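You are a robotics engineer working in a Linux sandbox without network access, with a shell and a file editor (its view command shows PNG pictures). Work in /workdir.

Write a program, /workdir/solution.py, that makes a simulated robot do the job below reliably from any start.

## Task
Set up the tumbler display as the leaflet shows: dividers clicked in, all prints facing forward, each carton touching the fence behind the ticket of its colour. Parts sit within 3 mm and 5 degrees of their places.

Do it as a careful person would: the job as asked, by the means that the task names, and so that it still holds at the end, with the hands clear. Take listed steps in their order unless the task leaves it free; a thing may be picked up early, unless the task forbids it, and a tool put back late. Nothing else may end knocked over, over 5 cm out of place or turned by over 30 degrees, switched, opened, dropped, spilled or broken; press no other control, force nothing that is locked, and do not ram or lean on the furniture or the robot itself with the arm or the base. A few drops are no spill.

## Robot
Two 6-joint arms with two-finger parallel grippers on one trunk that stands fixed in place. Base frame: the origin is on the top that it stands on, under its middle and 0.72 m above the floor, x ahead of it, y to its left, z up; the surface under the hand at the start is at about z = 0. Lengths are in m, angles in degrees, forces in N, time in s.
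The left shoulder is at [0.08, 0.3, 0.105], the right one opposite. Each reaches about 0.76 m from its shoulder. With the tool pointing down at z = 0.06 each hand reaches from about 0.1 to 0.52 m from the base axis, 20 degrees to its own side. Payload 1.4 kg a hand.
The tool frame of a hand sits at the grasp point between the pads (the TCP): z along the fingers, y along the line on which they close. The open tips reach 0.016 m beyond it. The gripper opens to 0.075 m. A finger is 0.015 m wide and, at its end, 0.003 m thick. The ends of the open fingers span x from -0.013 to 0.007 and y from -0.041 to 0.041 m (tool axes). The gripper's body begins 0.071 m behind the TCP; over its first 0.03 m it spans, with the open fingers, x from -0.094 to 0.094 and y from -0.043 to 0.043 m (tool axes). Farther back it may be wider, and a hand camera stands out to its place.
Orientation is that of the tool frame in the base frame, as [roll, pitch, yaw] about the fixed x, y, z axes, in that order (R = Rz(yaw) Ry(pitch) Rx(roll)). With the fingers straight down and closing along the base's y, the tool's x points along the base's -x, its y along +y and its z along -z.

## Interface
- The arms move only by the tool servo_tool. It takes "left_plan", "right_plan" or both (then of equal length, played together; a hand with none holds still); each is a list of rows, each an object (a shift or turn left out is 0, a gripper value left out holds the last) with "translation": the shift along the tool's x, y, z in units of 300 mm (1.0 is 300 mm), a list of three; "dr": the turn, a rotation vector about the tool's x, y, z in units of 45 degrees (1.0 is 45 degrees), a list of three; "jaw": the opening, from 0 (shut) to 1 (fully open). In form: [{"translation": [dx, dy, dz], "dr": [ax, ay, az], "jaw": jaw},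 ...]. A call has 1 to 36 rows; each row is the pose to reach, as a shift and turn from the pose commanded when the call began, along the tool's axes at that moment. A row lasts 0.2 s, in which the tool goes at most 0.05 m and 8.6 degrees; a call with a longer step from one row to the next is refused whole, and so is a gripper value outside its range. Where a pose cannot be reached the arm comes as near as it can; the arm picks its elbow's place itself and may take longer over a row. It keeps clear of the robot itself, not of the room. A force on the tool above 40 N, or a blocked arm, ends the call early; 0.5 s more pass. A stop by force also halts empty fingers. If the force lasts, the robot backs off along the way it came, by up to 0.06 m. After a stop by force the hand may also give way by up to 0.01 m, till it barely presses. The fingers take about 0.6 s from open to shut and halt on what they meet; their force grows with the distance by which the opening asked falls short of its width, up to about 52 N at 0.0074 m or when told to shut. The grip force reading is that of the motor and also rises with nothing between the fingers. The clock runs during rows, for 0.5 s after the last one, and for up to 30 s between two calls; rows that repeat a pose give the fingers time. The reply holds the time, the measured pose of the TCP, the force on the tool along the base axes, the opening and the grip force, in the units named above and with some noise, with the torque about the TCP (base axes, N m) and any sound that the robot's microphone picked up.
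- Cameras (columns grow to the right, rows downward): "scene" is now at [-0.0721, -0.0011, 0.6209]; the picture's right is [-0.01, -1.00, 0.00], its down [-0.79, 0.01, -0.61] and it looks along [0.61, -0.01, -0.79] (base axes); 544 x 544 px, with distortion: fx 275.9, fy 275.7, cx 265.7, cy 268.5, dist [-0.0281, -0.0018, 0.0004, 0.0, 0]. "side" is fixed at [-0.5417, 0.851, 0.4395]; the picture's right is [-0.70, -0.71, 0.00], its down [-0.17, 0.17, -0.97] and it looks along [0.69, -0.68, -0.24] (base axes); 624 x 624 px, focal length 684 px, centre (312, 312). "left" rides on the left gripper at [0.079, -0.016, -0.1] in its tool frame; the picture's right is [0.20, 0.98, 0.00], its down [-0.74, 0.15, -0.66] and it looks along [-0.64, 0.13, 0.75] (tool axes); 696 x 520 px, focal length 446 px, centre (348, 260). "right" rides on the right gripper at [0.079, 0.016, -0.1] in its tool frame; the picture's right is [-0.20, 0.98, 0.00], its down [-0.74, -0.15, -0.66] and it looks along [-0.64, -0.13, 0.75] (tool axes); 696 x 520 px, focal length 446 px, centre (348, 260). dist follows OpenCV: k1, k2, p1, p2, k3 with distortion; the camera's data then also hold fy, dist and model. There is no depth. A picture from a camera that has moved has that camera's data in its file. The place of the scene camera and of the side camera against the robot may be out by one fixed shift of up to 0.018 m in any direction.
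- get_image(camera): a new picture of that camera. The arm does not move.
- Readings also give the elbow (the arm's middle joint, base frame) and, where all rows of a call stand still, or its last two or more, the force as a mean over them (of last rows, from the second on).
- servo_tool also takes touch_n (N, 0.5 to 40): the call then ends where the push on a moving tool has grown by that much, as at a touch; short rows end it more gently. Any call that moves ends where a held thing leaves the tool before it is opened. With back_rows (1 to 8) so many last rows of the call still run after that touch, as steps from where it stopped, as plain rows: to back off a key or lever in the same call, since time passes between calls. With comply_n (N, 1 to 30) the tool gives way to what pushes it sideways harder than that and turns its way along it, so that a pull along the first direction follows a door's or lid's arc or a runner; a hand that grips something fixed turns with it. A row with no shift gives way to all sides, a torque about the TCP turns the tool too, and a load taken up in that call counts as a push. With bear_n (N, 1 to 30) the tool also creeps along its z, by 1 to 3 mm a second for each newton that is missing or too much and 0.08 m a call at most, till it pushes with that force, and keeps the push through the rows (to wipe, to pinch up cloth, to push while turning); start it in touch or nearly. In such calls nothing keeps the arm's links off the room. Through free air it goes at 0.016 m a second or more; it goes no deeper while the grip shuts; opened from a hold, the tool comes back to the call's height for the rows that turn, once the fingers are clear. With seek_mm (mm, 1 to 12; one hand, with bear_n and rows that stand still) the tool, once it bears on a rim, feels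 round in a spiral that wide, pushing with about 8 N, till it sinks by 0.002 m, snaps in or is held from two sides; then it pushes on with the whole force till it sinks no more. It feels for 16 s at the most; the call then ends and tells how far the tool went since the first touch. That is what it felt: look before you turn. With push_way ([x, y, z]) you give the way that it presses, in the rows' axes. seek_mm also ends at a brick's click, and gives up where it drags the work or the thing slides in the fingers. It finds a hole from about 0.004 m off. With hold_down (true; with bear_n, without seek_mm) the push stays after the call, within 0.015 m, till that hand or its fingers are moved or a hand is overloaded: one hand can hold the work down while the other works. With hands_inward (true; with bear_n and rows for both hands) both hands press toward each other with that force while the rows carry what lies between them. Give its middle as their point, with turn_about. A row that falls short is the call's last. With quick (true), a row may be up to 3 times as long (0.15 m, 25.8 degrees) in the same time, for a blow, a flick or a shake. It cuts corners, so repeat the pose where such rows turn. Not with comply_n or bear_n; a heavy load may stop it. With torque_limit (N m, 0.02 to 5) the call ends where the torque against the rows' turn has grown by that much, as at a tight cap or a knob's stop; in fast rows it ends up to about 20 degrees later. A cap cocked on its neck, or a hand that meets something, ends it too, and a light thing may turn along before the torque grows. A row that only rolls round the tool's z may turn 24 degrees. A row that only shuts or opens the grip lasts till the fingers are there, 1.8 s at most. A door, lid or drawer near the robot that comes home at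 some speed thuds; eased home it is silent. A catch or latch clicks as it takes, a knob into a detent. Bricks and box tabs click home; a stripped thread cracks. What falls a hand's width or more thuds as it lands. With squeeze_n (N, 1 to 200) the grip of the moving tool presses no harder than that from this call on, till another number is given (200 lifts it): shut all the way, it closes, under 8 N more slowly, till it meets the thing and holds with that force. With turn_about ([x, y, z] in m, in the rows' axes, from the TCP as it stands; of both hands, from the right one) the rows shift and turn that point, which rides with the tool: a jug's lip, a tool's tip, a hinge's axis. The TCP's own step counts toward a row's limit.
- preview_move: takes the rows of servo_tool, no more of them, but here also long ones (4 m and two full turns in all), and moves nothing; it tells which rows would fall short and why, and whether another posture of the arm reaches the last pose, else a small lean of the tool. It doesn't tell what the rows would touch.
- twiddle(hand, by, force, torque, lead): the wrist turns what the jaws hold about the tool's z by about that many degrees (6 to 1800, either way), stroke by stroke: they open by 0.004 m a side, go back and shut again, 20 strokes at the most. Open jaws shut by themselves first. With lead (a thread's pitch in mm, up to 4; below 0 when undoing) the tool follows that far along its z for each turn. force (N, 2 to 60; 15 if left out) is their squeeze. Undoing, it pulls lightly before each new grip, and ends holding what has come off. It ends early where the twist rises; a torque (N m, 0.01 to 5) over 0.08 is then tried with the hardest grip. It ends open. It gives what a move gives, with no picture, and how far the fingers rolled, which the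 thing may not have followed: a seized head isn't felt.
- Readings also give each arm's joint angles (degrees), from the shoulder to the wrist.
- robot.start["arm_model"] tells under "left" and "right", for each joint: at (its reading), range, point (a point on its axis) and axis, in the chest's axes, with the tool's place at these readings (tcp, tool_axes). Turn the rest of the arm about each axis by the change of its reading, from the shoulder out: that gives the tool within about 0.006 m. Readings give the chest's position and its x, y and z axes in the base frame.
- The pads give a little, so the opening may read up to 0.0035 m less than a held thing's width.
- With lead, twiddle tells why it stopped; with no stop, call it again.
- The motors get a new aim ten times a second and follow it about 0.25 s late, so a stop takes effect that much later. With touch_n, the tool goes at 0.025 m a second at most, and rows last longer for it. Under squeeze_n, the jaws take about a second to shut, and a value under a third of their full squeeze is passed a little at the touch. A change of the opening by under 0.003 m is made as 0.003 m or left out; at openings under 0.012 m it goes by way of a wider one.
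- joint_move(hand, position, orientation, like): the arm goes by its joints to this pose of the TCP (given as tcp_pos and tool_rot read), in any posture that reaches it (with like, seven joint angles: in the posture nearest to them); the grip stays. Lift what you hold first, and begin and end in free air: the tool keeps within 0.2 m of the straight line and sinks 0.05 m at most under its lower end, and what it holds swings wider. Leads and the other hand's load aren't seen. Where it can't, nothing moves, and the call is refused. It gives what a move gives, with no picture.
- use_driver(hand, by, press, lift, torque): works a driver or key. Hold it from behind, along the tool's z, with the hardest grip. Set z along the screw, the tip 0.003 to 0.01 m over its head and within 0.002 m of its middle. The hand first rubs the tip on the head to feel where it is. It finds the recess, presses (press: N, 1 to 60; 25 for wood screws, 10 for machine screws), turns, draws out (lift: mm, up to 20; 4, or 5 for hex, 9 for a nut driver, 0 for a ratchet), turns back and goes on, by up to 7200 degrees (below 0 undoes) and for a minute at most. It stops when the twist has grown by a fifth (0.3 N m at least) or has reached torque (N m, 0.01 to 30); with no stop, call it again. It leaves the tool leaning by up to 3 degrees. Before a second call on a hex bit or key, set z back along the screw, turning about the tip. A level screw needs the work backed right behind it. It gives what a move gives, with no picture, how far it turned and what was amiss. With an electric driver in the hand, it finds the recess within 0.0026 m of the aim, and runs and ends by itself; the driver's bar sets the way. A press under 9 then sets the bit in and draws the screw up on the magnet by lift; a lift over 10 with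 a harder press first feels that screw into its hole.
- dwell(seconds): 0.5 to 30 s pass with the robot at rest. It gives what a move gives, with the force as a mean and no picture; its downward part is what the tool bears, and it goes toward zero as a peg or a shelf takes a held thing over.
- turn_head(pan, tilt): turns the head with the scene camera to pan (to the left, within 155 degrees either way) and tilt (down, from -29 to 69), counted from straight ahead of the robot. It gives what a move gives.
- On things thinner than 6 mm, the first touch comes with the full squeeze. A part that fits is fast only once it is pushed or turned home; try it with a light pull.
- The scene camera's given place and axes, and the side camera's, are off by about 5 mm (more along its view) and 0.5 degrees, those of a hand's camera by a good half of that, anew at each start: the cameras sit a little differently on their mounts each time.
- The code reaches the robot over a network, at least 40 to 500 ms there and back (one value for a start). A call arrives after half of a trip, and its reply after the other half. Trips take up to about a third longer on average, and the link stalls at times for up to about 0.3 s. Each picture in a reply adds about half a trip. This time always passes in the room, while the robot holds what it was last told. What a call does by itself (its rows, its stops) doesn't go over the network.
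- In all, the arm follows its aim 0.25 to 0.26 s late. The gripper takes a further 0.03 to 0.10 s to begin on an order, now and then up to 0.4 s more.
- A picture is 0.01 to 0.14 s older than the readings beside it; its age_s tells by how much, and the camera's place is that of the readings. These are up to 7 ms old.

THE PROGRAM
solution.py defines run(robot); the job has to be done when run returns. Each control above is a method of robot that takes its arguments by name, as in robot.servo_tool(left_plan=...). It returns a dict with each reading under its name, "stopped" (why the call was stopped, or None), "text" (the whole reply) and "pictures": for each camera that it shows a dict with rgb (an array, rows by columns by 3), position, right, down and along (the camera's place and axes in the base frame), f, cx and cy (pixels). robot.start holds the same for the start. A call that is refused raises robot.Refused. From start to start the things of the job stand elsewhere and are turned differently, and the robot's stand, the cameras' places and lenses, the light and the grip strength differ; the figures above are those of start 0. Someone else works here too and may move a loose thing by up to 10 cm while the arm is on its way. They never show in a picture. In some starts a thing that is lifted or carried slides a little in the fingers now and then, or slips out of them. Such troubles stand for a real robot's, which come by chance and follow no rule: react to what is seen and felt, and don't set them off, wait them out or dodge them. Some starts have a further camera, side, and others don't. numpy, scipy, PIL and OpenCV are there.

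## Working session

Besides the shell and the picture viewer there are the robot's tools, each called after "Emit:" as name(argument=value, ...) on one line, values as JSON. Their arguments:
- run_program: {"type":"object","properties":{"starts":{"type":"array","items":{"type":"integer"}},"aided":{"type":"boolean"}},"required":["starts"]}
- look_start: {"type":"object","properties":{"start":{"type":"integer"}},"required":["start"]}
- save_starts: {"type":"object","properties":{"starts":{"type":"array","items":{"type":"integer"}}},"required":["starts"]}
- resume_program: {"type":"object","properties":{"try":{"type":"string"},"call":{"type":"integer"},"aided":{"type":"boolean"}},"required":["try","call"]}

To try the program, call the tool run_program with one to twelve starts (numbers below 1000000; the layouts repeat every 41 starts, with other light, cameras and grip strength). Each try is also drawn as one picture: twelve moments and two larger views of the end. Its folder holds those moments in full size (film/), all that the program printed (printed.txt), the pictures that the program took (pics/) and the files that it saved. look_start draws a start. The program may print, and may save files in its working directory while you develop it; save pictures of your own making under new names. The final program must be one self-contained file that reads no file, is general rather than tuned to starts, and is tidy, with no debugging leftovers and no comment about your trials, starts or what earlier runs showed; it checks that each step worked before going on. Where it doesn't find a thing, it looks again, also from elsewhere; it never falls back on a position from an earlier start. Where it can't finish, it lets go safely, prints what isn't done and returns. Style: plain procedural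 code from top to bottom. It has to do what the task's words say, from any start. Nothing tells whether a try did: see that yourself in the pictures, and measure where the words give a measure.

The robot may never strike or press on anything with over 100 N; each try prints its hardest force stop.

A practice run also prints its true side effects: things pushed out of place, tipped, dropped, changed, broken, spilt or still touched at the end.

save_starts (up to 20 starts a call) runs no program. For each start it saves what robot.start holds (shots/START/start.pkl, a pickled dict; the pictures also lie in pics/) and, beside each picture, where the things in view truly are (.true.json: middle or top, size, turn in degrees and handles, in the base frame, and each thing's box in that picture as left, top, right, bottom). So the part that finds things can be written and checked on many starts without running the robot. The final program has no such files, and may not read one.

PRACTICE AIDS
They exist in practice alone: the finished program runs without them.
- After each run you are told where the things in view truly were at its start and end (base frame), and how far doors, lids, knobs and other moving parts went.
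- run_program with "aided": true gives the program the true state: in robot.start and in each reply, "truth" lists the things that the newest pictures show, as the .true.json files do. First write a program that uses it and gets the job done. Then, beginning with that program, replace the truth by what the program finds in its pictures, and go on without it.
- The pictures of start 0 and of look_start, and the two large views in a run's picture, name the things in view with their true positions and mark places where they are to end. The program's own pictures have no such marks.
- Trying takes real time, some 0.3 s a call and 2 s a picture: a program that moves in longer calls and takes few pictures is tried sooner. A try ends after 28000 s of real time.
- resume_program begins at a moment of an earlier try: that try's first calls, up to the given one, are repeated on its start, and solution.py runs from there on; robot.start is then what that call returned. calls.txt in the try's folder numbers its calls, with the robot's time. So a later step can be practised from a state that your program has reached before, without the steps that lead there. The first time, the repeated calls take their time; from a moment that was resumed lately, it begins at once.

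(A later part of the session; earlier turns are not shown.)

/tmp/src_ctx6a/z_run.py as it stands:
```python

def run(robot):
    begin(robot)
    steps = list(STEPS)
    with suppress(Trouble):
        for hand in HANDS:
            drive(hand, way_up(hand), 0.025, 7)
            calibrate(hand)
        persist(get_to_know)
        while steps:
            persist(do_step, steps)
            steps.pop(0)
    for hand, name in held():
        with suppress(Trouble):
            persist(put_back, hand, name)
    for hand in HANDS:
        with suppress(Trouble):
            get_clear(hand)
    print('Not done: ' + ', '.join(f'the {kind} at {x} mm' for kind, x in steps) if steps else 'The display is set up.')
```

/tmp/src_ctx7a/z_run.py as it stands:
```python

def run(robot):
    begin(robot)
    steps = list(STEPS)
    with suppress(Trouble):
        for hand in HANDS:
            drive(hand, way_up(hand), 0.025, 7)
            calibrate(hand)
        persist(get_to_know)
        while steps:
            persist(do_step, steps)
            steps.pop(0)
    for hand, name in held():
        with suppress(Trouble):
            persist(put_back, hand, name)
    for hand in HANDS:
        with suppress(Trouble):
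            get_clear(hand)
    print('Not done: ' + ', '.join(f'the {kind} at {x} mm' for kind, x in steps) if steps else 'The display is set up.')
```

```bash
cd /workdir/src; cat g_grasps.py; cat f_looking.py
```

```text
# ---------------------------------------------------------------- choosing grasps

# The steps of the leaflet: each part with its place along the deck, in mm.
LANES = {'yellow': -66, 'pink': 0, 'blue': 66}
STEPS = ([('header', 0)] + [('divider', x) for x in (-99, -33, 33, 99)] + [('fence', 0)]
         + [(kind, x) for kind in ('carton', 'ticket') for x in LANES.values()])
# For each kind of thing, in m and degrees: the opening to come with and to let go with, how far the hand stands
# back, how far it lifts, the length of the foot, its depth in the deck, the tilt and lean to go in with and how
# deep, by how many mm and degrees it may seem off its place in the end, and the opening to pinch its edges.
HANDLING = {
    'header': dict(opening=0.03, loose=0.016, back=0.06, lift=0.027, foot=0.21, depth=0.031, tilt=4.5, lean=5,
                   deep=0.006, within=(3, 3, 4, 5, 2, 3)),
    'divider': dict(opening=0.022, loose=0.014, back=0.045, lift=0.035, foot=0.08, depth=0.01, tilt=6, lean=7,
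                    deep=0.006, within=(4, 4, 5, 7, 5, 5), wide=0.072),
    'fence': dict(opening=0.022, loose=0.012, back=0.04, lift=0.035, foot=0.21, depth=0.011, tilt=5, lean=5,
                  deep=0.006, within=(3, 3, 4, 9, 2, 3), wide=0.052),
    'ticket': dict(opening=0.02, loose=0.012, back=0.035, lift=0.035, foot=0.048, depth=0.011, tilt=7, lean=17,
                   deep=0.003, within=(3, 3, 4, 9, 5, 5), wide=0.062),
    'carton': dict(opening=0.075, loose=0.07, back=0.06, lift=0.03, foot=0.056, depth=0.0, tilt=9, lean=2.5,
                   within=(4.5, 2.4, 3, 5, 5, 4.5)),
    'deck': dict(opening=0.036, loose=0.03, back=0.04, lift=0.0)}
PRESS = {'divider': 26}
NARROW = 0.009


def homes(kind, x):
    """The place of a part on the deck; a plain part may go in either way round."""
    y = {'header': 72, 'divider': 8, 'fence': -52, 'ticket': -75, 'carton': -22.5}[kind]
    rim = 38 if kind == 'header' else 18
    turns = {'divider': [90, -90], 'fence': [0, 180]}.get(kind, [0])
    return place(x * MM, y * MM, np.array(turns) * DEG, rim * MM - HANDLING[kind]['depth'])


def parts_for(kind, x):
    """The parts that are still to be set and would do for a step."""
    return [name for name, thing in THINGS.items() if thing['kind'] == kind and not thing.get('done')
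            and LANES.get(thing.get('colour'), x) == x]


def grasp_set(kind):
    """Poses of the tool on a thing, how much each is disliked, and the way back from it in the tool's axes.
    The deck is held by its ridge. The hand comes to the header's sides and to a ticket's corners from aside."""
    tilts = np.arange(-60, 61, 7.5)
    if kind == 'header':
        spots = [(x, 160, a) for x in np.linspace(-75, 75, 5) for a in tilts]
        spots += [(k * 80, z, k * a) for k in (-1, 1) for z in (65, 80, 100, 130, 160) for a in np.arange(25, 101, 10)]
    else:
        xs, zs = {'divider': (np.arange(-24, 25, 12), [38]), 'fence': (np.arange(-82.5, 83, 16.5), [34]),
                  'carton': ([0], [107, 92]), 'ticket': ([-6, 0, 6], [37]),
                  'deck': (np.arange(-90, 91, 30), [38])}[kind]
        spots = [(x, z - 6 * abs(np.sin(a * DEG)) * (kind != 'deck'), a) for x in xs for z in zs for a in tilts]
        spots += [(k * 24, 35, k * a) for k in (-1, 1) for a in (30, 35, 40) if kind == 'ticket']
        spots += [(k * x, z, k * a) for k in (-1, 1) for x, z, a in ((0, 70, 90), (14, 65, 90), (14, 80, 55))
                  if kind == 'carton']
    faces = np.arange(0, 360, 90 if kind == 'carton' else 180) * DEG
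    poses = np.array([shift(y=RIDGE[1][1] * MM * (kind == 'deck')) @ turn(2, face) @ shift(x * MM, 0, z * MM)
                      @ turn(1, np.pi + a * DEG) for x, z, a in spots for face in faces])
    best = {'header': 35, 'fence': 45}.get(kind, 0)
    dislike = [abs(abs(x) - best) / SIZE[kind][0] + (a / 70) ** 2 * (0.2 if kind == 'header' else 1)
               for x, _, a in spots]
    body = hand_balls('right', 0)[FINGERS:] * (1, 0, 1, 1)
    free = gap(carry(poses, body[:, :3]), body[:, 3], [box(np.eye(4), SIZE[kind])]) > 0.003
    away = np.tile([0, 0, -HANDLING[kind]['back']], (len(poses), 1))
    aside = np.abs(poses[:, 0, 3]) > {'header': 0.078, 'ticket': 0.02}.get(kind, 1)
    away[aside] = poses[aside, 0, :3] * np.sign(poses[aside, :1, 3]) * (HANDLING[kind]['back'] - 0.005)
    deep = (kind == 'carton') & (poses[:, 2, 3] < 0.095)
    away[deep, 2] -= 0.012
    dislike = np.repeat(dislike, len(faces)) + 0.55 * aside * (kind == 'ticket') - 0.3 * deep
    return poses[free], dislike[free], shift(*away[free].T)


GRASPS = {kind: grasp_set(kind) for kind in HANDLING}


def entering(kind, end, side, at, tilt=1.0, lean=1.0):
    """The pose of a part against its place. It tilts to one end and leans to one side, so that one corner of its
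    foot is the lowest; that corner is this far from where it is to end."""
    how = HANDLING[kind]
    corner = shift(end * how['foot'] / 2)
    return (corner @ shift(*at) @ turn(0, -side * lean * how['lean'] * DEG)
            @ turn(1, end * tilt * how['tilt'] * DEG) @ inv(corner))


# A ticket goes in leaning forward, for the hand has no room before the cartons. Then the opened
# fingers stand it up, so that it drops home: they are where they would hold it in this pose.
TICKET_GUIDE = shift(0, -0.0025, 0.04) @ turn(0, 22 * DEG) @ shift(z=-0.03)
# The poses of the tool from which it nudges a plate upright, how much each is disliked, and the opening to come with.
FENCE_SPOTS = [(x, a, face) for x in np.linspace(-0.099, 0.099, 13) for a in (-0.5, -0.25, 0, 0.25, 0.5)
               for face in (0, np.pi)]
NUDGES = {'ticket': (TICKET_GUIDE @ GRASPS['ticket'][0], GRASPS['ticket'][1], 0.02),
          'fence': (np.array([shift(x, -0.009, 0.028) @ turn(0, 33 * DEG) @ turn(2, face) @ shift(z=0.007 * abs(a))
                              @ turn(1, np.pi + a) @ shift(z=-0.016) for x, a, face in FENCE_SPOTS]),
                    np.array([3 * abs(x) + a * a for x, a, _ in FENCE_SPOTS]), 0)}


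def taking(kind, T):
    """The poses that the tool passes to take a thing at T, for each grasp."""
    G = T @ GRASPS[kind][0]
    return np.stack([G, G @ GRASPS[kind][2], shift(z=HANDLING[kind]['lift']) @ G])


def setting(kind, T, grasps=None):
    """The poses that the tool passes to set a part into its place T, for each grasp."""
    if kind == 'carton':
        above = shift(z=0.06) @ T @ entering(kind, 1, 1, (0.003, 0.008, 0), lean=0)
    else:
        above = T @ entering(kind, 1, -1, (0, 0, 0.03 + HANDLING[kind]['depth']), 0, kind == 'ticket')
    seated, (G, _, away) = T @ TICKET_GUIDE if kind == 'ticket' else T, grasps or GRASPS[kind]
    return np.stack([seated @ G, seated @ G @ away, above @ G])


def ease(hand, poses, opening, boxes, press=0, leeway=0):
    """How easily the arm takes all poses along the first axis, and presses down in the first with a force:
    from 0 (just) to 1; below 0 it can't. In the later ones, where the hand stands back or lifts, the tool may lean."""
    q = ik(hand, poses)
    q[1, ..., 3] -= np.clip(q[1, ..., 3] - 75 * DEG, 0, 8 * DEG)
    q[2:, ..., 3] -= np.clip(q[2:, ..., 3] - 83 * DEG, 0, 4 * DEG)
    score = np.minimum((slack(q - ARMS[hand]['bias']).min(0) - 1) / 20, 1)
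    some = score > 0
    if press and some.any():
        aim = q[0, some] - press * jacobian(hand, q[0, some])[:, 2] / STIFFNESS
        room = clearance(hand, aim, hand_balls(hand, 0)[FINGERS:], ROOM[1:], False) / 0.015
        score[some] = np.minimum(score[some], np.minimum(slack(aim - ARMS[hand]['bias']) / 10 + 0.2, room))
    if boxes and some.any():
        balls = hand_balls(hand, opening)
        body = clearance(hand, q[:, some], balls[FINGERS:], boxes, False, leeway) / 0.015
        fingers = (gap(carry(poses[:, some], balls[:FINGERS, :3]), balls[:FINGERS, 3], boxes) + 0.002) / 0.005
        score[some] = np.minimum(score[some], np.minimum(body, fingers).min(0))
    return score


def off_base(hand, tools, opening):
    """How far the fingers at these poses, as the motors read them, are from the zones that the robot keeps free
    round the arm's base and over the ends of its foot plate."""
    balls = hand_balls(hand, opening)[:FINGERS]
    x, y, z = np.moveaxis(carry(fk(hand, motor_angles(hand, ik(hand, tools))), balls[:, :3]) - BASE[hand], -1, 0)
    beside, above = np.hypot(x + 0.006, np.abs(y) - 0.071) - 0.048, z + 0.044
    plate = np.where(above > 0, np.hypot(np.maximum(beside, 0), above), beside)
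    return (np.minimum(np.hypot(x, y) - 0.061, plate) - balls[:, 3]).min(-1)


def ease_to_take(hand, kind, T, boxes):
    """How easily a hand takes a thing at T, for each grasp. For a ticket, it may come close to the arm's own base."""
    poses = taking(kind, T)
    if kind != 'ticket':
        return ease(hand, poses, HANDLING[kind]['opening'], boxes)
    room = off_base(hand, poses[0], NARROW) + 0.005 + 0.004 * (np.abs(GRASPS[kind][0][:, 0, 3]) > 0.02)
    return np.minimum(ease(hand, poses, HANDLING[kind]['opening'], boxes, leeway=0.008), room / 0.02)


def grasp_scores(name, sources, places):
    """For each hand, each pair of a source and a place, and each grasp: how well it brings a part there."""
    kind = THINGS[name]['kind']
    boxes, how = obstacles(name), HANDLING[kind]
    both = np.array([np.minimum(ease_to_take(hand, kind, sources[:, None], boxes),
                                ease(hand, setting(kind, places[:, None]), how['loose'], boxes, PRESS.get(kind)))
                     for hand in HANDS])
    tried = THINGS[name].setdefault('tried', np.zeros((2, 1, both.shape[-1])))
    return np.where(both > 0, np.sqrt(np.abs(both)) - 0.5 * GRASPS[kind][1] - tried, -np.inf)


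def best_grasp(name, places):
    """The score, hand, grasp and place with which a part gets most easily to one of these places (base frame)."""
    scores = grasp_scores(name, pose_of(name)[None], places)
    hand, k, grasp = np.unravel_index(scores.argmax(), scores.shape)
    return scores.max(), HANDS[hand], grasp, k

# ---------------------------------------------------------------- looking at things

# How squarely a camera is to look at a thing's front or back, from and to.
ANYHOW, FACE_ON, EDGE_ON = (0, 1), (0.47, 1), (0, 0.4)


def look(eyes, *names):
    """Looks for these things with these cameras, the best view of each first; gives those that were found."""
    views, found = [take_view(eye) for eye in eyes], set()
    for name in names:
        for view in sorted(views, key=lambda view: blur(view, pose_of(view['camera']), name, boxes_of(THINGS))):
            if locate(view, name):
                found.add(name)
                if 'votes' in THINGS[name]:
                    read_print(view, name)
    return found


def blur(view, camera, name, boxes, balls=None):
    """About how many mm a thing's pose stays in doubt after a picture from a camera at this pose.
    Across a carton's lane, where it can't be felt, the doubt counts more."""
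    here, model = pose_of(name), THINGS[name]['shape']
    T = inv(camera) @ here
    some = {key: model[key][::1 + len(model['points']) // 300] for key in ('points', 'ways')}
    k, uv, normals = in_sight(view, some, T, [(to_box @ here, half) for to_box, half in boxes])
    points = carry(T, some['points'][k])
    if balls is not None:
        centres, rays = carry(inv(camera), balls[0]), points / norm(points, axis=1)[:, None]
        along = np.clip(rays @ centres.T, 0, norm(points, axis=1)[:, None])
        free = (norm(along[..., None] * rays[:, None] - centres, axis=-1) > balls[1] + 0.005).all(1)
        points, normals = points[free], normals[free]
    a = np.c_[normals, -(normals * points[:, :2]).sum(1) / points[:, 2]] * view['K'][0, 0] / points[:, 2:] * MM
    J = np.c_[a, np.cross(points - T[:3, 3], a) / 0.06]
    doubts = inv(J.T @ J / (1 + len(J) / 150) + np.eye(6) / 100)
    across = T[:3, 0] @ doubts[:3, :3] @ T[:3, 0] * (name in CARTONS)
    return (np.trace(doubts) + 12 * across) ** 0.5 + 0.2 * len(some['points']) / (len(J) + 5)


def viewpoint(hand, names, facing, others=True):
    """How good the best safe view of these things is for a hand's camera (less is better), and the joint angles
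    for it. The other arm counts as it stands, or as parked."""
    target = carry(pose_of(names[0]), THINGS[names[0]]['shape']['points']).mean(0)[None]
    q = RANDOM.uniform(LOW + 10 * DEG, HIGH - 10 * DEG, (100000, 6))
    q[:, 0] = np.arctan2(*(target[0] - BASE[hand])[1::-1]) + RANDOM.uniform(-1, 1, len(q))
    q[:, 3] = np.clip(RANDOM.uniform(90, 210, len(q)) * DEG - q[:, 1] - q[:, 2], LOW[3] + 0.15, HIGH[3] - 0.15)
    cameras = fk(hand, q) @ camera_mount(hand)
    x, y, z = carry(inv(cameras), target)[:, 0].T
    square = np.abs((cameras[:, :3, 3] - target) @ pose_of(names[0])[:3, 1]) / norm([x, y, z], axis=0)
    q = q[(square >= facing[0]) & (square <= facing[1]) & (np.abs(x) < 0.45 * z) & (np.abs(y + 0.2 * z) < 0.3 * z)
          & (z > 0.16) & (z < 0.55)][:4000]
    rest = true_angles(other(hand)) if others else PARKED[other(hand)]
    room = clearance(hand, q, hand_balls(hand, OPENING), obstacles() + boxes_of(riders_of(other(hand))), others)
    room *= gap(*arm_balls(hand, q, hand_balls(hand, OPENING)), arm_boxes(other(hand), rest)) > 0.06
    q = q[room > max(0.012, min(0.04, 0.7 * room.max(initial=0)))][:200 if others else 80]
    view = {'K': ARMS[hand]['K'], 'free': np.pad(np.full((480, 656), 9.0), 20)}
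    mask_fingers(view, camera_mount(hand), OPENING)
    balls = arm_balls(other(hand), rest, hand_balls(other(hand), ARMS[other(hand)]['width']))
    boxes = [b for b in boxes_of(THINGS) if gap(target[None], 0, [b]) < 0.2]
    costs = [sum(blur(view, camera, name, boxes, balls) for name in names)
             for camera in fk(hand, q) @ camera_mount(hand)]
    costs += 0.15 * norm(q - true_angles(hand), axis=1)
    DEV.say('    watch', hand, names, len(q), g(np.sort(costs)[:3], 2))  #D
    return (costs.min(), q[costs.argmin()]) if len(q) else (np.inf, None)


def best_eyes(name, facing):
    """The hands, the one first whose camera sees a part and its base better; one that is at work is preferred."""
    names = name, THINGS[name]['on']
    return sorted(HANDS, key=lambda hand: viewpoint(hand, names, facing, False)[0] * (1 + 0.3 * parked(hand)))


def watch(hand, *names, facing=ANYHOW):
    """Takes a hand to where its camera has a good view of these things. Tells whether there is such a place."""
    _, q = viewpoint(hand, names, facing)
    if q is not None:
        travel(hand, q, OPENING)
    return q is not None


def approach(hand, goal, name, opening=None):
    """Takes the tool to a pose near a thing. Where the room is tight, it looks from a little way off first."""
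    at, base = inv(pose_of(name)) @ goal, THINGS[name]['on'] or name
    if margins(hand, reach(hand, goal))[1] < 0.03:
        travel(hand, stand_off(hand, goal), opening)
        was = inv(pose_of(name)) @ pose_of(hand)  #D
        if not look([hand], base) and base == 'deck':
            DEV.say('    offlook misses the deck')  #D
            look([hand], *riders_of(base))
        DEV.say('    offlook', base, g((inv(pose_of(name)) @ pose_of(hand) - was)[:3, 3] / MM), 'base', f(BASE[hand] - MOUNT[hand]), 'bias', g(ARMS[hand]['bias'] / DEG))  #D
    travel(hand, reach(hand, pose_of(name) @ at), opening)
```

```bash
cd /workdir/src; cat h_parts.py
```

```text
# ---------------------------------------------------------------- taking and setting the parts
# The thing 'place' is where the held part is to go: on the deck, or back in its rack.

GENTLE = 9


def lose(name):
    THINGS[name]['lost'] = True
    raise Trouble(f'the {name} is not where it was')


def lies(name):
    return THINGS[name]['on'] is None and pose_of(name)[2, 2] < 0.5


def upright(name):
    """A thing's pose, but for the lean of a small plate in its slot: closing fingers take that out."""
    T = pose_of(name)
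    return T if name == 'header' or lies(name) else place(*T[:2, 3], yaw_of(T), T[2, 3])


def spare_base(hand, goal, opening):
    """Shifts a pose of the tool along the pads and across them, by as little as keeps the fingers off the base."""
    ways = np.array([np.cross(goal[:3, 1], (0, 0, 1)), goal[:3, 1]])
    steps = np.mgrid[:11, :4:0.5].reshape(2, -1).T * MM
    goals = shift(*((steps * np.sign(ways @ (goal[:3, 3] - BASE[hand]))) @ ways).T) @ goal
    return goals[(20 * np.minimum(off_base(hand, goals, opening), 0.001) - steps @ (1, 3)).argmax()]


def close_on(hand, name, chosen, thickness):
    """Comes up to a thing, looking as it goes, and grips it with the chosen grasp. Gives that grasp's pose."""
    kind, base = THINGS[name]['kind'], THINGS[name]['on']
    grasp, _, away = (part[chosen] for part in GRASPS[kind])
    opening = HANDLING[kind]['opening']
    if kind == 'ticket' and off_base(hand, upright(name) @ grasp, opening) < 0.003:
        opening = NARROW
    approach(hand, upright(name) @ grasp @ away, name, opening)
    doubt(name, IN_SLOT if base else ON_TABLE)
    for ahead in (0.5, 0):
        if name not in look([hand], *[base] * bool(base), name) and (ahead or not base):
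            lose(name)
        ARMS[hand]['away'] = shift(*away[:3, 3] * (1 - ahead))
        goals = [spare_base(hand, upright(name) @ grasp @ shift(*away[:3, 3] * (ahead + k)), opening)
                 for k in (0.4, 0.2, 0)]
        stop = glide(hand, goals)
        if stop == SHORT:
            take_aim(hand)
        if stop and (stop != SHORT or not near(pose_of(hand), goals[-1], 0.005)):
            raise Trouble(f'the hand met something on its way to the {name}')
    stop = all(grip(hand, 0, GENTLE if kind == 'carton' else 200) for _ in range(2))
    DEV.say('  gripped', ARMS[hand]['width'], f(inv(pose_of(name) @ grasp) @ pose_of(hand)))  #D
    if stop or not max(EMPTY, thickness - 0.0035) < ARMS[hand]['width'] < thickness + 0.002:
        grip(hand, opening)
        lose(name)
    return grasp


def let_go(hand, opening):
    """Opens the fingers and draws the hand back the way it came."""
    grip(hand, opening)
    away, ARMS[hand]['away'] = ARMS[hand]['away'], None
    glide(hand, [pose_of(hand) @ away])


def in_lane(name):
    """Tells whether this is a carton that is down in its lane."""
    if name not in CARTONS:
        return False
    miss = twist(inv(pose_of('deck') @ homes('carton', LANES[THINGS[name]['colour']])[0]) @ pose_of(name))
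    return (np.abs(miss) < (0.01, 0.05, 0.03, 0.25, 0.25, 0.25)).all()


def take(hand, name, chosen):
    """Takes a part with this grasp and lifts it out."""
    kind = THINGS[name]['kind']
    THINGS[name]['tried'][HANDS.index(hand), 0, chosen] += 0.15 * (kind != 'carton' or in_lane(name))
    grasp = close_on(hand, name, chosen, SIZE[kind][1] * MM)
    start = upright(name)
    lift = 0.006 if in_lane(name) else HANDLING[kind]['lift'] + (THINGS[name]['on'] == 'deck') * 0.02
    x, _, z, _, pitch, _ = twist(inv(grasp) @ inv(start) @ pose_of(hand))
    held = grasp @ shift(x, 0, z) @ turn(1, pitch)
    seat = (THINGS[name]['on'], THINGS[name]['at']) if THINGS[name]['on'] and kind != 'carton' else None
    set_thing(name, hand, inv(held), [0] * 6, retries=0, seat=seat)
    if glide(hand, [shift(z=lift) @ start @ held]):
        raise Trouble(f'the {name} did not come out')
    slid(name, (2.5, 0.3, 2.5, 0.5, 2, 0.5))
    look([hand], name)


def tool_for(name, T):
    """The tool's pose with a held part at the pose T against its place."""
    return pose_of('place') @ T @ inv(THINGS[name]['at'])


def put(hand, name, stages, end=0, step=0.003):
    """Takes a held part through stages against its place: a pose each, and the force (N)
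    with which the middle or an end of its foot is to push there."""
    foot, stages = pose_of('place') @ shift(end * HANDLING[THINGS[name]['kind']]['foot'] / 2), stages[:1] + stages
    pushes = [push(force, foot) for _, force in stages]
    stop = glide(hand, [tool_for(name, T) for T, _ in stages], step, pushes, angle=1.2)
    if stop:
        raise Trouble(f'with the {name}: {stop}')


def offset(name, end=0):
    """Where the middle or an end of a part's foot is against its place, and how it is turned."""
    corner = shift(end * HANDLING[THINGS[name]['kind']]['foot'] / 2)
    return twist(inv(pose_of('place') @ corner) @ pose_of(name) @ corner)


def measure(eyes, name, end=0):
    """Looks at a part and at what it is to go into, and gives its offset. A carton in its lane can do without
    being seen: there it is set by feel, and checked once the hand is off it."""
    base = THINGS['place']['on']
    if THINGS[name]['on'] in HANDS:
        slid(name, IN_HAND)
    found = look(eyes, base, name)
    for thing in (base, name):
        if thing not in found and thing not in look({*eyes, 'scene'}, thing) and not in_lane(name):
            lose(thing)
    DEV.say('  offset', f(offset(name, end)), 'sd', f(np.sqrt(np.diag(doubt_between(name, base, pose_of(name))))), [ARMS[h]['force'] for h in HANDS if riders_of(h)])  #D
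    DEV.check(name)  #D
    return offset(name, end)


def observe(hand, name):
    """Brings the other hand to where it sees a held part at its place. Gives the cameras to look with."""
    watching = watch(other(hand), name, THINGS['place']['on'])
    return [other(hand)] * watching + [hand] + ['scene'] * (name == 'header' or not watching)


def feel(hand, name, end, pose_for, at, way, mark, most, load=0.0, peck=0.0):
    """Slides a corner of a held part from a point along a way, bearing down with a load (N), until it has passed
    a mark on that way or holds against the most push. Gives where it got to, and whether it was held. With a
    peck (N) the corner is pressed down wherever it catches, and counts as held only if it then sinks."""
    way, force = np.array(way), 0.0
    if peck:
        put(hand, name, [(pose_for(at), (0, 0, -peck))], end)
    start = now = offset(name, end)[:3]
    for _ in range(36):
        here = at + way * ((now - at) @ way)
        put(hand, name, [(pose_for(here + 0.0015 * way), force * way - (0, 0, load))], end)
        before, now = now, offset(name, end)[:3]
        gone = (now - before) @ way
        DEV.trail.append(np.r_[now / MM, force])  #D
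        if peck and (now[2] < max(start[2], before[2] - 0.0006) or force > 1.2):
            here = at + way * ((now - at) @ way - 0.0005 * force)
            put(hand, name, [(pose_for(here), -0.4 * way - (0, 0, peck))], end)
            DEV.trail.append(np.r_[offset(name, end)[:3] / MM, -peck])  #D
            if offset(name, end)[2] < start[2] - 0.0017:
                DEV.felt(way, start, True)  #D
                return offset(name, end)[:3], True
        force = max(0.0, force + 0.5 * (gone < 0.0007) - 0.4 * (gone > 0.0025))
        if force > most or now @ way > mark:
            break
    DEV.felt(way, start, force > most and not peck)  #D
    return now, force > most and not peck


def bearable(name, end):
    """The pushes (N) along a held plate and down that a corner of its foot takes without its turning in the fingers."""
    x, _, z = inv(THINGS[name]['at'])[:3, 3]
    lever = abs(end * HANDLING[THINGS[name]['kind']]['foot'] / 2 - x)
    return np.clip(0.22 / z, 1.4, 2.4), np.clip(0.25 / lever, 2, 3.5)


def find_slot(hand, name):
    """Lowers one corner of a held plate beside its slot, and feels for the slot and then for its end.
    The place is moved to where it was felt. Gives that end and the side that the plate leans to."""
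    kind, goal, rim = THINGS[name]['kind'], THINGS['place']['at'], THINGS['place']['depth']
    ways = [(end, side) for end in (-1, 1) for side in (-1, 1) if kind != 'ticket' or side < 0]
    q = ik(hand, np.array([[tool_for(name, entering(kind, *way, (0, 0, z))) for way in ways]
                           for z in (rim + 0.02, rim - 0.005)]))
    room = np.minimum(clearance(hand, q, hand_balls(hand, 0.004), obstacles()) / MM, slack(q)).min(0)
    liking = [2 * bearable(name, end)[1] + 2 * end * goal[1, 0] - 3 * side * goal[1, 1] * (kind == 'fence')
              for end, side in ways]
    end, side = ways[(np.minimum(room, 12) + liking - 20 * (room < 0)).argmax()]
    DEV.say('  ways', g(room), end, side, g(bearable(name, end)))  #D
    pose_for, inset = partial(entering, kind, end, side), 0.005 - 0.002 * (end * goal[1, 0] < -0.5)
    along, down = bearable(name, end)
    approach(hand, tool_for(name, pose_for((-end * inset, -side * 0.003, rim + 0.03))), 'place')
    eyes = observe(hand, name)
    for back in (0.0035, 0.005, 0.0025, 0.0065):
        measure(eyes, name, end)
        at = np.array([-end * inset, -side * back, rim + 0.007])
        glide(hand, [tool_for(name, pose_for(at + (0, 0, z))) for z in (0.006, 0.003)], 0.005)
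        measure(eyes, name, end)
        corner = pose_of('place') @ shift(end * HANDLING[kind]['foot'] / 2)
        settle(hand, tool_for(name, pose_for(at)), corner[:3, 3] + (0, 0, at[2]))
        top, rests = feel(hand, name, end, pose_for, at, (0, 0, -1), 0.006 - rim, 1.4)
        at[2] = top[2] - 0.001
        now, sunk = feel(hand, name, end, pose_for, at, (0, side, 0), 0.005, 3.4, 1.3, down) if rests else (top, False)
        if sunk and abs(now[1]) < 0.0045:
            at[1:] = now[1], top[2] - HANDLING[kind]['deep']
            now, stops = feel(hand, name, end, pose_for, at, (end, 0, 0), 0.009, along, 0.8)
            put(hand, name, [(pose_for((now[0], *at[1:])), (0, 0, -1.5))], end)
            now = offset(name, end)[:3]
            DEV.say('  felt', f(now - (0, 0, rim)), 'top', f(top - (0, 0, rim)), stops)  #D
            if stops and now[2] < top[2] - 0.0012:
                THINGS['place']['at'] = goal @ shift(end * max(end * now[0] - 0.0008, -0.0025), now[1], top[2] - rim)
                return end, side
        glide(hand, [shift(z=rim + 0.014 - offset(name, end)[2]) @ pose_of(hand)], 0.005)
    raise Trouble(f'the {name} does not find its slot')


def check_seat(name, across=np.inf):
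    """Takes a close look at a part that was set in, and a second one if it seems off. Tells whether it sits right,
    and no farther to one side than given."""
    kind, thing, sideways = THINGS[name]['kind'], THINGS[name], []
    limits = np.array(HANDLING[kind]['within']) * np.repeat([MM, DEG], 3)
    facing, sizes = (ANYHOW, (3, 7, 0.5, 0.5, 0.5, 3)) if kind == 'carton' else (FACE_ON, (1, 0.7, 3, 3.5, 1.5, 0.4))
    set_thing('place', thing['on'], thing['home'], [0] * 6)
    thing['at'] = thing['home']
    for hand in best_eyes(name, facing) * 2:
        set_thing(name, thing['on'], thing['home'], sizes)
        if inspect(name, [hand], facing):
            DEV.say('  seat', name, f(offset(name)))  #D
            DEV.check(name)  #D
            sideways.append(offset(name)[0])
            right = (np.abs(offset(name)) <= limits).all() and abs(np.mean(sideways)) < across
            if right or len(sideways) == 2:
                return right
    return False if sideways else lose(name)


def release(hand, name, across=np.inf):
    """Lets a part go in its place and checks that it sits there."""
    set_thing(name, THINGS['place']['on'], THINGS[name]['home'], IN_SLOT)
    let_go(hand, HANDLING[THINGS[name]['kind']]['loose'])
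    if not check_seat(name, across):
        raise Trouble(f'the {name} does not sit right')


def insert(hand, name):
    """Sets a held plate into its slot and presses it home; a divider must click."""
    kind, rim = THINGS[name]['kind'], THINGS['place']['depth']
    ARMS[hand]['heard'] = ''
    end, side = find_slot(hand, name)
    force = (end * 0.8 * bearable(name, end)[0], 0, -1.5)
    levelling = [(entering(kind, end, side, (end * 0.001, 0, rim - deep), tilt, lean), force)
                 for deep, tilt, lean in ((0.006, 1, 1), (0.006, 1, 0), (0.008, 0, 0))]
    put(hand, name, levelling + [(np.eye(4), (0, 0, -2))], end)
    DEV.say('  level', f(offset(name)))  #D
    if max(offset(name, end)[2] for end in (-1, 1)) > rim - 0.001:
        raise Trouble(f'the {name} sticks on the rim of its slot')
    clicks, before = kind == 'divider' and THINGS['place']['on'] == 'deck', 2
    for force in (12, 18, 24, 30, 35) if clicks else (4, 7, 11):
        put(hand, name, [(np.eye(4), (0, 0, -before)), (np.eye(4), (0, 0, -force))])
        DEV.say('  press', force, f(offset(name)), ARMS[hand]['force'], [x for x in ARMS[hand]['heard'].splitlines() if 'heard' in x])  #D
        before, home = force, 'snap' in ARMS[hand]['heard'] if clicks else offset(name)[2] < 0.001
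        if home:
            break
    put(hand, name, [(np.eye(4), (0, 0, -force)) for force in (before, 1, 0)], step=0.006)
    if not home and (clicks or offset(name)[2] > rim / 2):
        raise Trouble(f'the {name} does not go home')
    release(hand, name)


def top_of(hand, name):
    """How far forward the top of a seated plate leans in the play of its slot, as a hand's camera sees it;
    NaN if it doesn't."""
    thing = THINGS[name]
    set_thing(name, thing['on'], thing['home'], (0.7, 0.4, 0.4, 4.2, 0.3, 0.3))
    found = name in look([hand], thing['on'], name)
    top = inv(thing['home']) @ thing['at'] @ shift(z=SIZE[thing['kind']][2] * MM)
    DEV.say('  lean', name, found, g(-top[1, 3] / MM), ARMS[hand]['width'])  #D
    DEV.check(name)  #D
    return -top[1, 3] if found else np.nan


def leans(name):
    """Looks along a seated plate from two places. Tells whether it leans by nearly all of its play; for the fence,
    which the cartons back, only forward counts."""
    tops = []
    for hand in np.repeat(best_eyes(name, EDGE_ON), 2):
        if len(tops) < 2:
            park(other(hand))
            top = top_of(hand, name) if watch(hand, name, THINGS[name]['on'], facing=EDGE_ON) else np.nan
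            tops += [] if np.isnan(top) else [top]
    top = sum(tops) / max(1, len(tops))
    return top > 0.0012 if name == 'fence' else abs(top) > 0.002


def tip_ticket(hand, name, guide):
    """Rocks a ticket between the opened fingers, so that it drops home, and leans it back as far as it goes.
    Then the hand stands still and the fingers close by small steps, until the ticket is just past upright.
    That draws its foot to the middle of the slot, where it can't lean far to either side."""
    ARMS[hand]['away'] = inv(guide) @ shift(z=0.03) @ guide
    swinging = shift(z=-0.096 - carry(guide, spots((-13, 7), [0], [16]))[:, 2].min()) @ guide
    for _ in range(5):
        for opening, y in ((0.013, 2.5), (0.013, -2.5), (0.013, 7), (0.013, 2.5), (0.024, -3.5)):
            if abs(ARMS[hand]['width'] - opening) > 0.002:
                grip(hand, opening)
            glide(hand, [pose_of('place') @ shift(z=0.125) @ turn(0, y / 96) @ swinging], 0.002)
        start = top_of(hand, name)
        if np.isnan(start):
            continue
        for opening in np.arange(23, 5, -1) * MM:
            grip(hand, opening + 0.0042)
            grip(hand, opening)
            if top_of(hand, name) - start > 0.0037:
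                break
        grip(hand, max(0.02, opening + 0.0042))
        if 0.0035 < top_of(hand, name) - start < 0.0049:
            break
    let_go(hand, ARMS[hand]['width'])


def nudge_plate(name):
    """Brings a hand to a plate that leans, and stands it up: a ticket between the opened fingers, the fence
    with the shut ones from the front, each time a little farther. Tells whether a hand gets there."""
    thing = THINGS[name]
    guides, dislike, opening = NUDGES[thing['kind']]
    tools = pose_of('place') @ guides
    eases = np.array([ease(hand, np.stack([tools, shift(z=0.03) @ tools]), opening, obstacles(name)) for hand in HANDS])
    if eases.max() <= 0:
        return False
    idle = np.c_[[parked(hand) for hand in HANDS]]
    liking = eases - 0.5 * dislike + RANDOM.uniform(0, 0.15, eases.shape) - 0.2 * idle
    k, chosen = np.unravel_index(np.where(eases > 0, liking, -9).argmax(), eases.shape)
    hand, guide = HANDS[k], guides[chosen]
    DEV.say('NUDGE', name, hand, f(guide), eases.max())  #D
    park(other(hand))
    approach(hand, pose_of('place') @ shift(z=0.03) @ guide, name, opening)
    ARMS[hand]['away'] = inv(guide) @ shift(0, -0.012 * (name == 'fence'), 0.03) @ guide
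    advance = [(0, 0.0055 + 0.0015 * thing['nudges'], 0)] * (name == 'fence')
    for at in [(0, 0, 0.016), (0, 0, 0)] + advance:
        look([hand], thing['on'], name)
        goal = pose_of('place') @ shift(*at) @ guide
        settle(hand, goal, (goal @ shift(z=0.016))[:3, 3])
    thing['nudges'] += 1
    if name == 'fence':
        DEV.check(name)  #D
        let_go(hand, 0)
    else:
        tip_ticket(hand, name, guide)
    return True


def straighten(name):
    """Nudges a seated plate for as long as it leans in its slot, three times at the most. The fence is nudged once
    in any case, for the cartons leave it leaning forward."""
    thing = THINGS[name]
    while not check_seat(name) or name == 'fence' and not thing['nudges'] or leans(name):
        if thing['nudges'] >= 3 or not nudge_plate(name):
            print(f'The {name} may lean in its slot.')
            return


def insert_ticket(hand, name):
    """Puts a ticket's foot into its slot, then stands it up with the opened fingers, so that it drops home."""
    rim = THINGS['place']['depth']
    end, side = find_slot(hand, name)
    put(hand, name, [(entering('ticket', end, side, (end * 0.001, 0, rim - 0.004), tilt), (end * 1.5, 0, -1.5))
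                     for tilt in (1, 0, 0)], end)
    DEV.say('  level', f(offset(name)))  #D
    if max(offset(name, end)[2] for end in (-1, 1)) > rim - 0.0008:
        raise Trouble(f'the {name} sticks on the rim of its slot')
    put(hand, name, [(inv(pose_of('place')) @ pose_of(name), (0, 0, 0))])
    guide = TICKET_GUIDE @ inv(THINGS[name]['at'])
    set_thing(name, THINGS['place']['on'], THINGS[name]['home'], IN_SLOT)
    grip(hand, 0.008)
    tip_ticket(hand, name, guide)
    if not check_seat(name):
        straighten(name)
```

```bash
cd /workdir/src; cat m_steps.py z_run.py; ls ../runs | tail -8; cat ../runs/058_start3040/printed.txt
```

```text
# ---------------------------------------------------------------- the steps


def held():
    """The hands that hold a part, each with that part."""
    return [(hand, name) for hand in HANDS for name in riders_of(hand)]


def ease_of_held(hand, name, places):
    """How easily a held part gets to each of these places with the grip that the hand has on it."""
    kind, grasp = THINGS[name]['kind'], (inv(THINGS[name]['at'])[None], 0, ARMS[hand]['away'][None])
    if pinched(name):
        return ease_to_pinch(hand, name, places @ grasp[0]) * has_room(name, places)
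    tools = setting(kind, places[:, None], grasp)
    return ease(hand, tools, HANDLING[kind]['loose'], obstacles(), PRESS.get(kind))[:, 0]


def set_in(hand, name, base, goal, depth):
    set_thing('place', base, goal, [0] * 6, depth=depth)
    THINGS[name].update(home=goal, nudges=0)
    park(other(hand))
    {'carton': shelve, 'ticket': insert_ticket}.get(THINGS[name]['kind'], insert)(hand, name)


def in_rack(hand, name):
    """The rack of a held plate, its place there and the depth of that slot; None if the hand can't bring it there."""
    for rack in [rack for rack, slots in RACKS.items() if name in slots]:
        places = RACKS[rack][name] @ turn(2, [0, np.pi])
        eases = ease_of_held(hand, name, pose_of(rack) @ places)
        if eases.max() > 0:
            return rack, places[eases.argmax()], SHAPES[rack]['blocks'][0][0][2] * MM - places[0, 2, 3]
    return None


def lay_down(hand, name):
    """Puts a held part on a free spot of the table; on its side, if it can't be stood there."""
    look_at_held(hand, name)
    places = free_places(name)
    if ease_of_held(hand, name, places).max() <= 0:
        places = np.concatenate([places, on_a_side(name, places)])
    set_down(hand, name, places[ease_of_held(hand, name, places).argmax()])


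def put_back(hand, name):
    """Puts a held part back: a plate in its rack if the hand gets there, else on the table."""
    DEV.say('PUT BACK', name)  #D
    if in_rack(hand, name):
        set_in(hand, name, *in_rack(hand, name))
    else:
        lay_down(hand, name)


def fetch(kind, x):
    """Takes a part for a step. A carton that no grasp brings straight to its place is turned on the table first."""
    goals, aside = homes(kind, x), []
    for turns in range(6):
        for name in parts_for(kind, x) * 3 * (kind == 'carton'):
            if not face_front(name):
                inspect(name, nearer_first(pose_of(name)[:3, 3]), FACE_ON)
                face_front(name)
        plans = {name: best_grasp(name, pose_of('deck') @ goals) for name in parts_for(kind, x)}
        name = max(plans, key=lambda name: plans[name][0] + 9 * (THINGS[name]['on'] == 'deck'))
        score, hand, chosen, _ = plans[name]
        if kind != 'carton' or in_lane(name) or score > 0.5 or turns == 5:
            break
        spot, better = free_spot(name, pose_of('deck') @ goals[0])
        if better > score + 0.2:
            move_carton(name, spot)
        elif score > -1 or not make_room(name, 0.16, aside):
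            break
    DEV.say('PLAN', name, x, score, hand, f(GRASPS[kind][0][chosen]))  #D
    if score < -1:
        raise Trouble(f'no hand can bring the {name} to its place')
    park(other(hand))
    take(hand, name, chosen)


def check_table():
    """Looks whether the loose things still stand where they were, and finds them again if they don't."""
    view = take_view('scene')
    for name in ['deck', 'leaflet stand'] + CARTONS:
        if name in THINGS and THINGS[name]['on'] is None and not locate(view, name):
            THINGS[name]['lost'] |= visible(view, carry(pose_of(name), marks_of(name, np.eye(4))[0][1])).mean() > 0.5
    survey()


def do_step(steps):
    """Does the first of these steps of the leaflet."""
    kind, x = steps[0]
    goals = homes(kind, x)
    check_table()
    for hand, name in held():
        if pinched(name):
            pass_on(hand, name)
    for name in filter(lies, parts_for(kind, x)):
        if kind in PINCHES and not held():
            pick_up(name, pose_of('deck') @ goals)
    for hand, name in held():
        if kind == 'carton':
            face_front(name)
        THINGS[name]['retries'] += 1
        awkward = THINGS[name]['retries'] > 2 or ease_of_held(hand, name, pose_of('deck') @ goals).max() <= 0
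        if name not in parts_for(kind, x) or awkward and (name in CARTONS or in_rack(hand, name)):
            put_back(hand, name)
    for name in parts_for(kind, x):
        if kind == 'ticket' and THINGS[name]['on'] == 'deck':
            straighten(name)
            return THINGS[name].update(done=steps[0])
    if not held():
        for name in filter(lies, CARTONS):
            stand_up(name)
        if kind == 'ticket' and len(riders_of('ticket rack')) == 3 and not read_tickets():
            for name in riders_of('ticket rack') + ['ticket rack']:
                del THINGS[name]
            raise Trouble('the tickets are not where they seemed to be')
        arrange(steps)
        fetch(kind, x)
    hand, name = held()[0]
    goal = goals[ease_of_held(hand, name, pose_of('deck') @ goals).argmax()]
    set_in(hand, name, 'deck', goal, HANDLING[kind]['depth'])
    THINGS[name].update(done=steps[0], home=goals[0])
    DEV.say('DONE', name, f(offset(name)))  #D


def review(*kinds):
    """Looks over the parts of these kinds, and stands upright what leans. Gives the steps to be done again."""
    check_table()
    for kind in kinds:
        names = [name for name, thing in THINGS.items() if thing['kind'] == kind and thing.get('done')]
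        for name in names if kind in NUDGES else ():
            straighten(name)
        wrong = [name for name in names if kind not in NUDGES and not check_seat(name)]
        DEV.say('REVIEW', kind, wrong)  #D
        if wrong:
            return [THINGS[name].pop('done') for name in wrong]
    return []


def get_clear(hand):
    """Takes a hand away from its work and parks it. It keeps what it holds, but for a carton in its lane."""
    arm = ARMS[hand]
    with suppress(*troubles()):
        for name in riders_of(hand):
            rise = 0.018 - pose_of(name)[2, 3] if in_lane(name) else max(0.005, 0.06 - pose_of(name)[2, 3])
            glide(hand, [shift(z=rise) @ pose_of(hand)])
            if in_lane(name):
                set_thing(name, 'deck', inv(pose_of('deck')) @ pose_of(name), (3, 5, 3, 3, 3, 3))
        if not riders_of(hand) and arm['away'] is not None:
            let_go(hand, min(OPENING, arm['width'] + 0.015))
    with suppress(*troubles()):
        park(hand)


def back_in_seat(name):
    """Looks whether a lost plate is in the slot where it last was. An empty slot has its edges, but not its paint."""
    (base, seat), fell, looks = THINGS[name]['seat'], THINGS[name]['at'], []
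    for hand in nearer_first(pose_of(base)[:3, 3]) * 3:
        if not riders_of(hand) and looks.count(False) < 2:
            park(other(hand))
            set_thing(name, base, seat, IN_SLOT)
            watching = watch(hand, name, base, facing=FACE_ON)
            set_thing(name, None, pose_of(name), ON_TABLE)
            if watching and look([hand], base):
                set_thing(name, base, seat, IN_SLOT)
                looks.append(shows_face(take_view(hand), name) and name in look([hand], name))
                DEV.say('  in seat', name, hand, looks)  #D
                if sum(looks) == 2:
                    return THINGS[name].update(lost=False)
    set_thing(name, None, fell, ON_TABLE)
    for hand in HANDS:
        park(hand)


def recover():
    """Gets the hands clear after something went wrong, and finds again what is lost."""
    WORLD['unknown'] = []
    for hand in sorted(HANDS, key=lambda hand: ARMS[hand]['away'] is not None):
        get_clear(hand)
    for _, name in held():
        THINGS[name]['lost'] = False
        slid(name, SLID)
    for name, thing in list(THINGS.items()):
        if thing.get('lost') and thing['on'] is None and thing.get('seat'):
            back_in_seat(name)
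    check_table()
    for name in [name for name, thing in THINGS.items() if thing.get('lost') and name not in missing()]:
        thing, hands = THINGS[name], nearer_first(pose_of(name)[:3, 3])
        doubt(name, (3, 1, 5, 5, 3, 1))
        thing['lost'] = not (inspect(name, hands) or inspect(name, hands[::-1]))
        if thing['lost'] and thing['on'] and thing['kind'] in TELLING and not thing.get('done'):
            set_thing(name, None, pose_of(name), ON_TABLE, seat=(thing['on'], thing['at']))
        if thing['lost'] and thing['on'] is None:
            lose(name)


def persist(action, *arguments):
    """Does something, and after trouble tries it again."""
    for attempt in range(8):
        try:
            if attempt:
                recover()
            return action(*arguments)
        except troubles() as trouble:
            print('Trouble:', trouble)
            last = trouble
    raise Trouble(last)

def set_up(steps):
    """Works off the steps. The display is looked over once the cartons are in, and again at the end."""
    for hand in HANDS:
        drive(hand, way_up(hand), 0.025, 7)
        calibrate(hand)
    persist(get_to_know)
    for _ in range(2 * len(STEPS)):
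        persist(do_step, steps)
        if steps.pop(0)[0] == 'carton' and steps == STEPS[-3:]:
            steps[:0] = persist(review, 'carton', 'fence')
        if not steps:
            steps[:0] = persist(review, 'carton', 'header', 'fence', 'ticket', 'carton')
        if not steps:
            return
    raise Trouble('parts keep coming out of place')


def run(robot):
    begin(robot)
    steps = list(STEPS)
    try:
        set_up(steps)
        print('The display is set up.')
    except troubles() as trouble:
        left = ', '.join(f'the {kind} at {x} mm' for kind, x in steps)
        print(f'Not done: {left or "the last check"} ({trouble}).')
    for hand, _ in held():
        get_clear(hand)
    for action in (put_back, lay_down):
        with suppress(Trouble):
            persist(lambda: [action(hand, name) for hand, name in held()])
    for hand in HANDS:
        get_clear(hand)
056_start2999
056_start3005
056_start3009
057_start0
058_start3010
058_start3011
058_start3040
059_start0
Trouble: the header does not find its slot
Trouble: the yellow carton faces the wrong way
Trouble: the pink carton slipped out of the fingers
Trouble: the hand met something on its way to the blue carton
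Trouble: the blue carton slipped out of the fingers
Trouble: the fence is not where it was
Trouble: the hand met something on its way to the ticket 1
Trouble: the arm did not get there
Trouble: the hand met something on its way to the ticket 1
Trouble: the arm did not get there
Trouble: the arm did not get there
Trouble: no hand can bring the ticket 1 to its place
Trouble: no hand can bring the ticket 1 to its place
Trouble: no hand can bring the ticket 1 to its place
Not done: the ticket at 66 mm (no hand can bring the ticket 1 to its place).
```

```bash
cd /workdir/dev; cat build.py load.py res.py exp7.py an85.py; tail -40 ../runs/058_start3040/calls.txt | cut -c1-220
```

```text
import glob,sys,re
src=''.join(open(n).read()+'\n' for n in sorted(glob.glob('/workdir/src/[a-z]_*.py')))
args=sys.argv[1:]
if args==['final']:
    src=''.join(l for l in src.splitlines(True) if not l.rstrip().endswith('#D'))
    src=re.sub(r'\n+(# -----)',r'\n\n\n\1',src); src=re.sub(r'\n{2,}(def |class )',r'\n\n\n\1',src).rstrip()+'\n'
else:
    src+='\nrun2=run\n'+open('/workdir/dev/dbg.py').read()+''.join(open(a).read() for a in args)
open('/workdir/solution.py','w').write(src)
compile(src,'solution.py','exec')
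OFFLINE=1
import glob,pickle,time,sys
exec(''.join(open(n).read() for n in sorted(glob.glob('/workdir/src/[a-y]_*.py')))+open('/workdir/dev/dbg.py').read())
np.set_printoptions(precision=2,suppress=True,linewidth=190)
from plot import *
import os; os.makedirs('/workdir/pics/v',exist_ok=True); DEV.out='/workdir/pics/v'

def resumed(robot, run, k, which=-1):
    """dev: take up the belief of an earlier try at a trouble"""
    start=robot.start
    robot.start=pickle.load(open(f'/workdir/shots/{int(run.split("start")[1])%41}/start.pkl','rb'))
    begin(robot)
    restore(pickle.load(open(f'/workdir/runs/{run}/trouble{k}.pkl','rb'))[which][1]); DEV.n=DEV.pics=0
    for t in THINGS.values(): t.pop('tried',None)
    done=[t['done'] for t in THINGS.values() if t.get('done')]
    return [s for s in STEPS if s not in done]
def run2(robot):
    steps=resumed(robot,RUN,K)
    print(steps)
    recover()
    persist(do_step, steps)
    for hand in HANDS: get_clear(hand)
from load import *
out=pickle.load(open('/workdir/runs/057_start0/prev.pkl','rb'))
class R: start=pickle.load(open('/workdir/shots/6/start.pkl','rb'))
begin(R)
hand='right'
def P(x,y,z,lean): return shift(0.06+x*MM,-0.3+y*MM,z*MM)@turn(0,lean*DEG)@turn(2,-np.pi/2)@turn(1,np.pi)
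for w,lean,x,y,t in out:
    m=re.search(r'row (\d): (.*?)short by ([\d.]+)',t)
    if m and m[1]!='3' or y<-50: continue
    T=P(x,y,38,lean)@shift(z=-float(m[3]) if m else 0); q=ik(hand,T)
    print(w,lean,x,y,bool(m),f(T[:3,3]),g(off_base(hand,fk(hand,q+sag(hand,q)),w)/MM))
for run,k in (('056_start2999',4),('056_start3009',3)):
    restore(pickle.load(open(f'/workdir/runs/{run}/trouble{k}.pkl','rb'))[-1][1])
    for n in ('ticket 1','ticket 2','ticket 3'):
        THINGS[n].pop('tried',None)
        s,h,c,_=best_grasp(n,pose_of('deck')@homes('ticket',-66))
        G=upright(n)@GRASPS['ticket'][0][c]; away=GRASPS['ticket'][2][c]
        print(n,f(pose_of(n)),'%.2f'%s,h,f(GRASPS['ticket'][0][c]),g(off_base(h,G,.02)/MM),g(off_base(h,G,NARROW)/MM),[f((spare_base(h,T,NARROW)-T)[:3,3]) for T in [G@shift(*away[:3,3]*k) for k in (1,.7,.4,0)]])
1546 2097.3 s get_image
1547 2099.0 s servo_tool
1548 2099.9 s servo_tool
1549 2100.9 s servo_tool
1550 2105.8 s servo_tool
1551 2106.0 s get_image
1552 2106.3 s get_image
1553 2111.1 s servo_tool
1554 2111.2 s get_image
1555 2112.7 s servo_tool
1556 2112.8 s get_image
1557 2114.3 s servo_tool
1558 2114.4 s get_image
1559 2115.6 s servo_tool
1560 2117.1 s servo_tool
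1561 2118.5 s servo_tool
1562 2123.3 s servo_tool
1563 2123.4 s get_image
1564 2123.7 s get_image
1565 2125.5 s servo_tool
1566 2130.1 s servo_tool
1567 2130.2 s get_image
1568 2132.4 s servo_tool
1569 2134.2 s servo_tool
1570 2135.1 s servo_tool
1571 2139.9 s servo_tool
1572 2140.0 s get_image
1573 2140.3 s get_image
1574 2145.1 s servo_tool
1575 2145.3 s get_image
1576 2147.5 s servo_tool
1577 2148.4 s servo_tool
1578 2149.4 s servo_tool
1579 2154.2 s servo_tool
1580 2154.3 s get_image
1581 2154.7 s get_image
1582 2155.2 s get_image
1583 2155.5 s get_image
1584 2156.1 s get_image
1585 2156.4 s get_image
```

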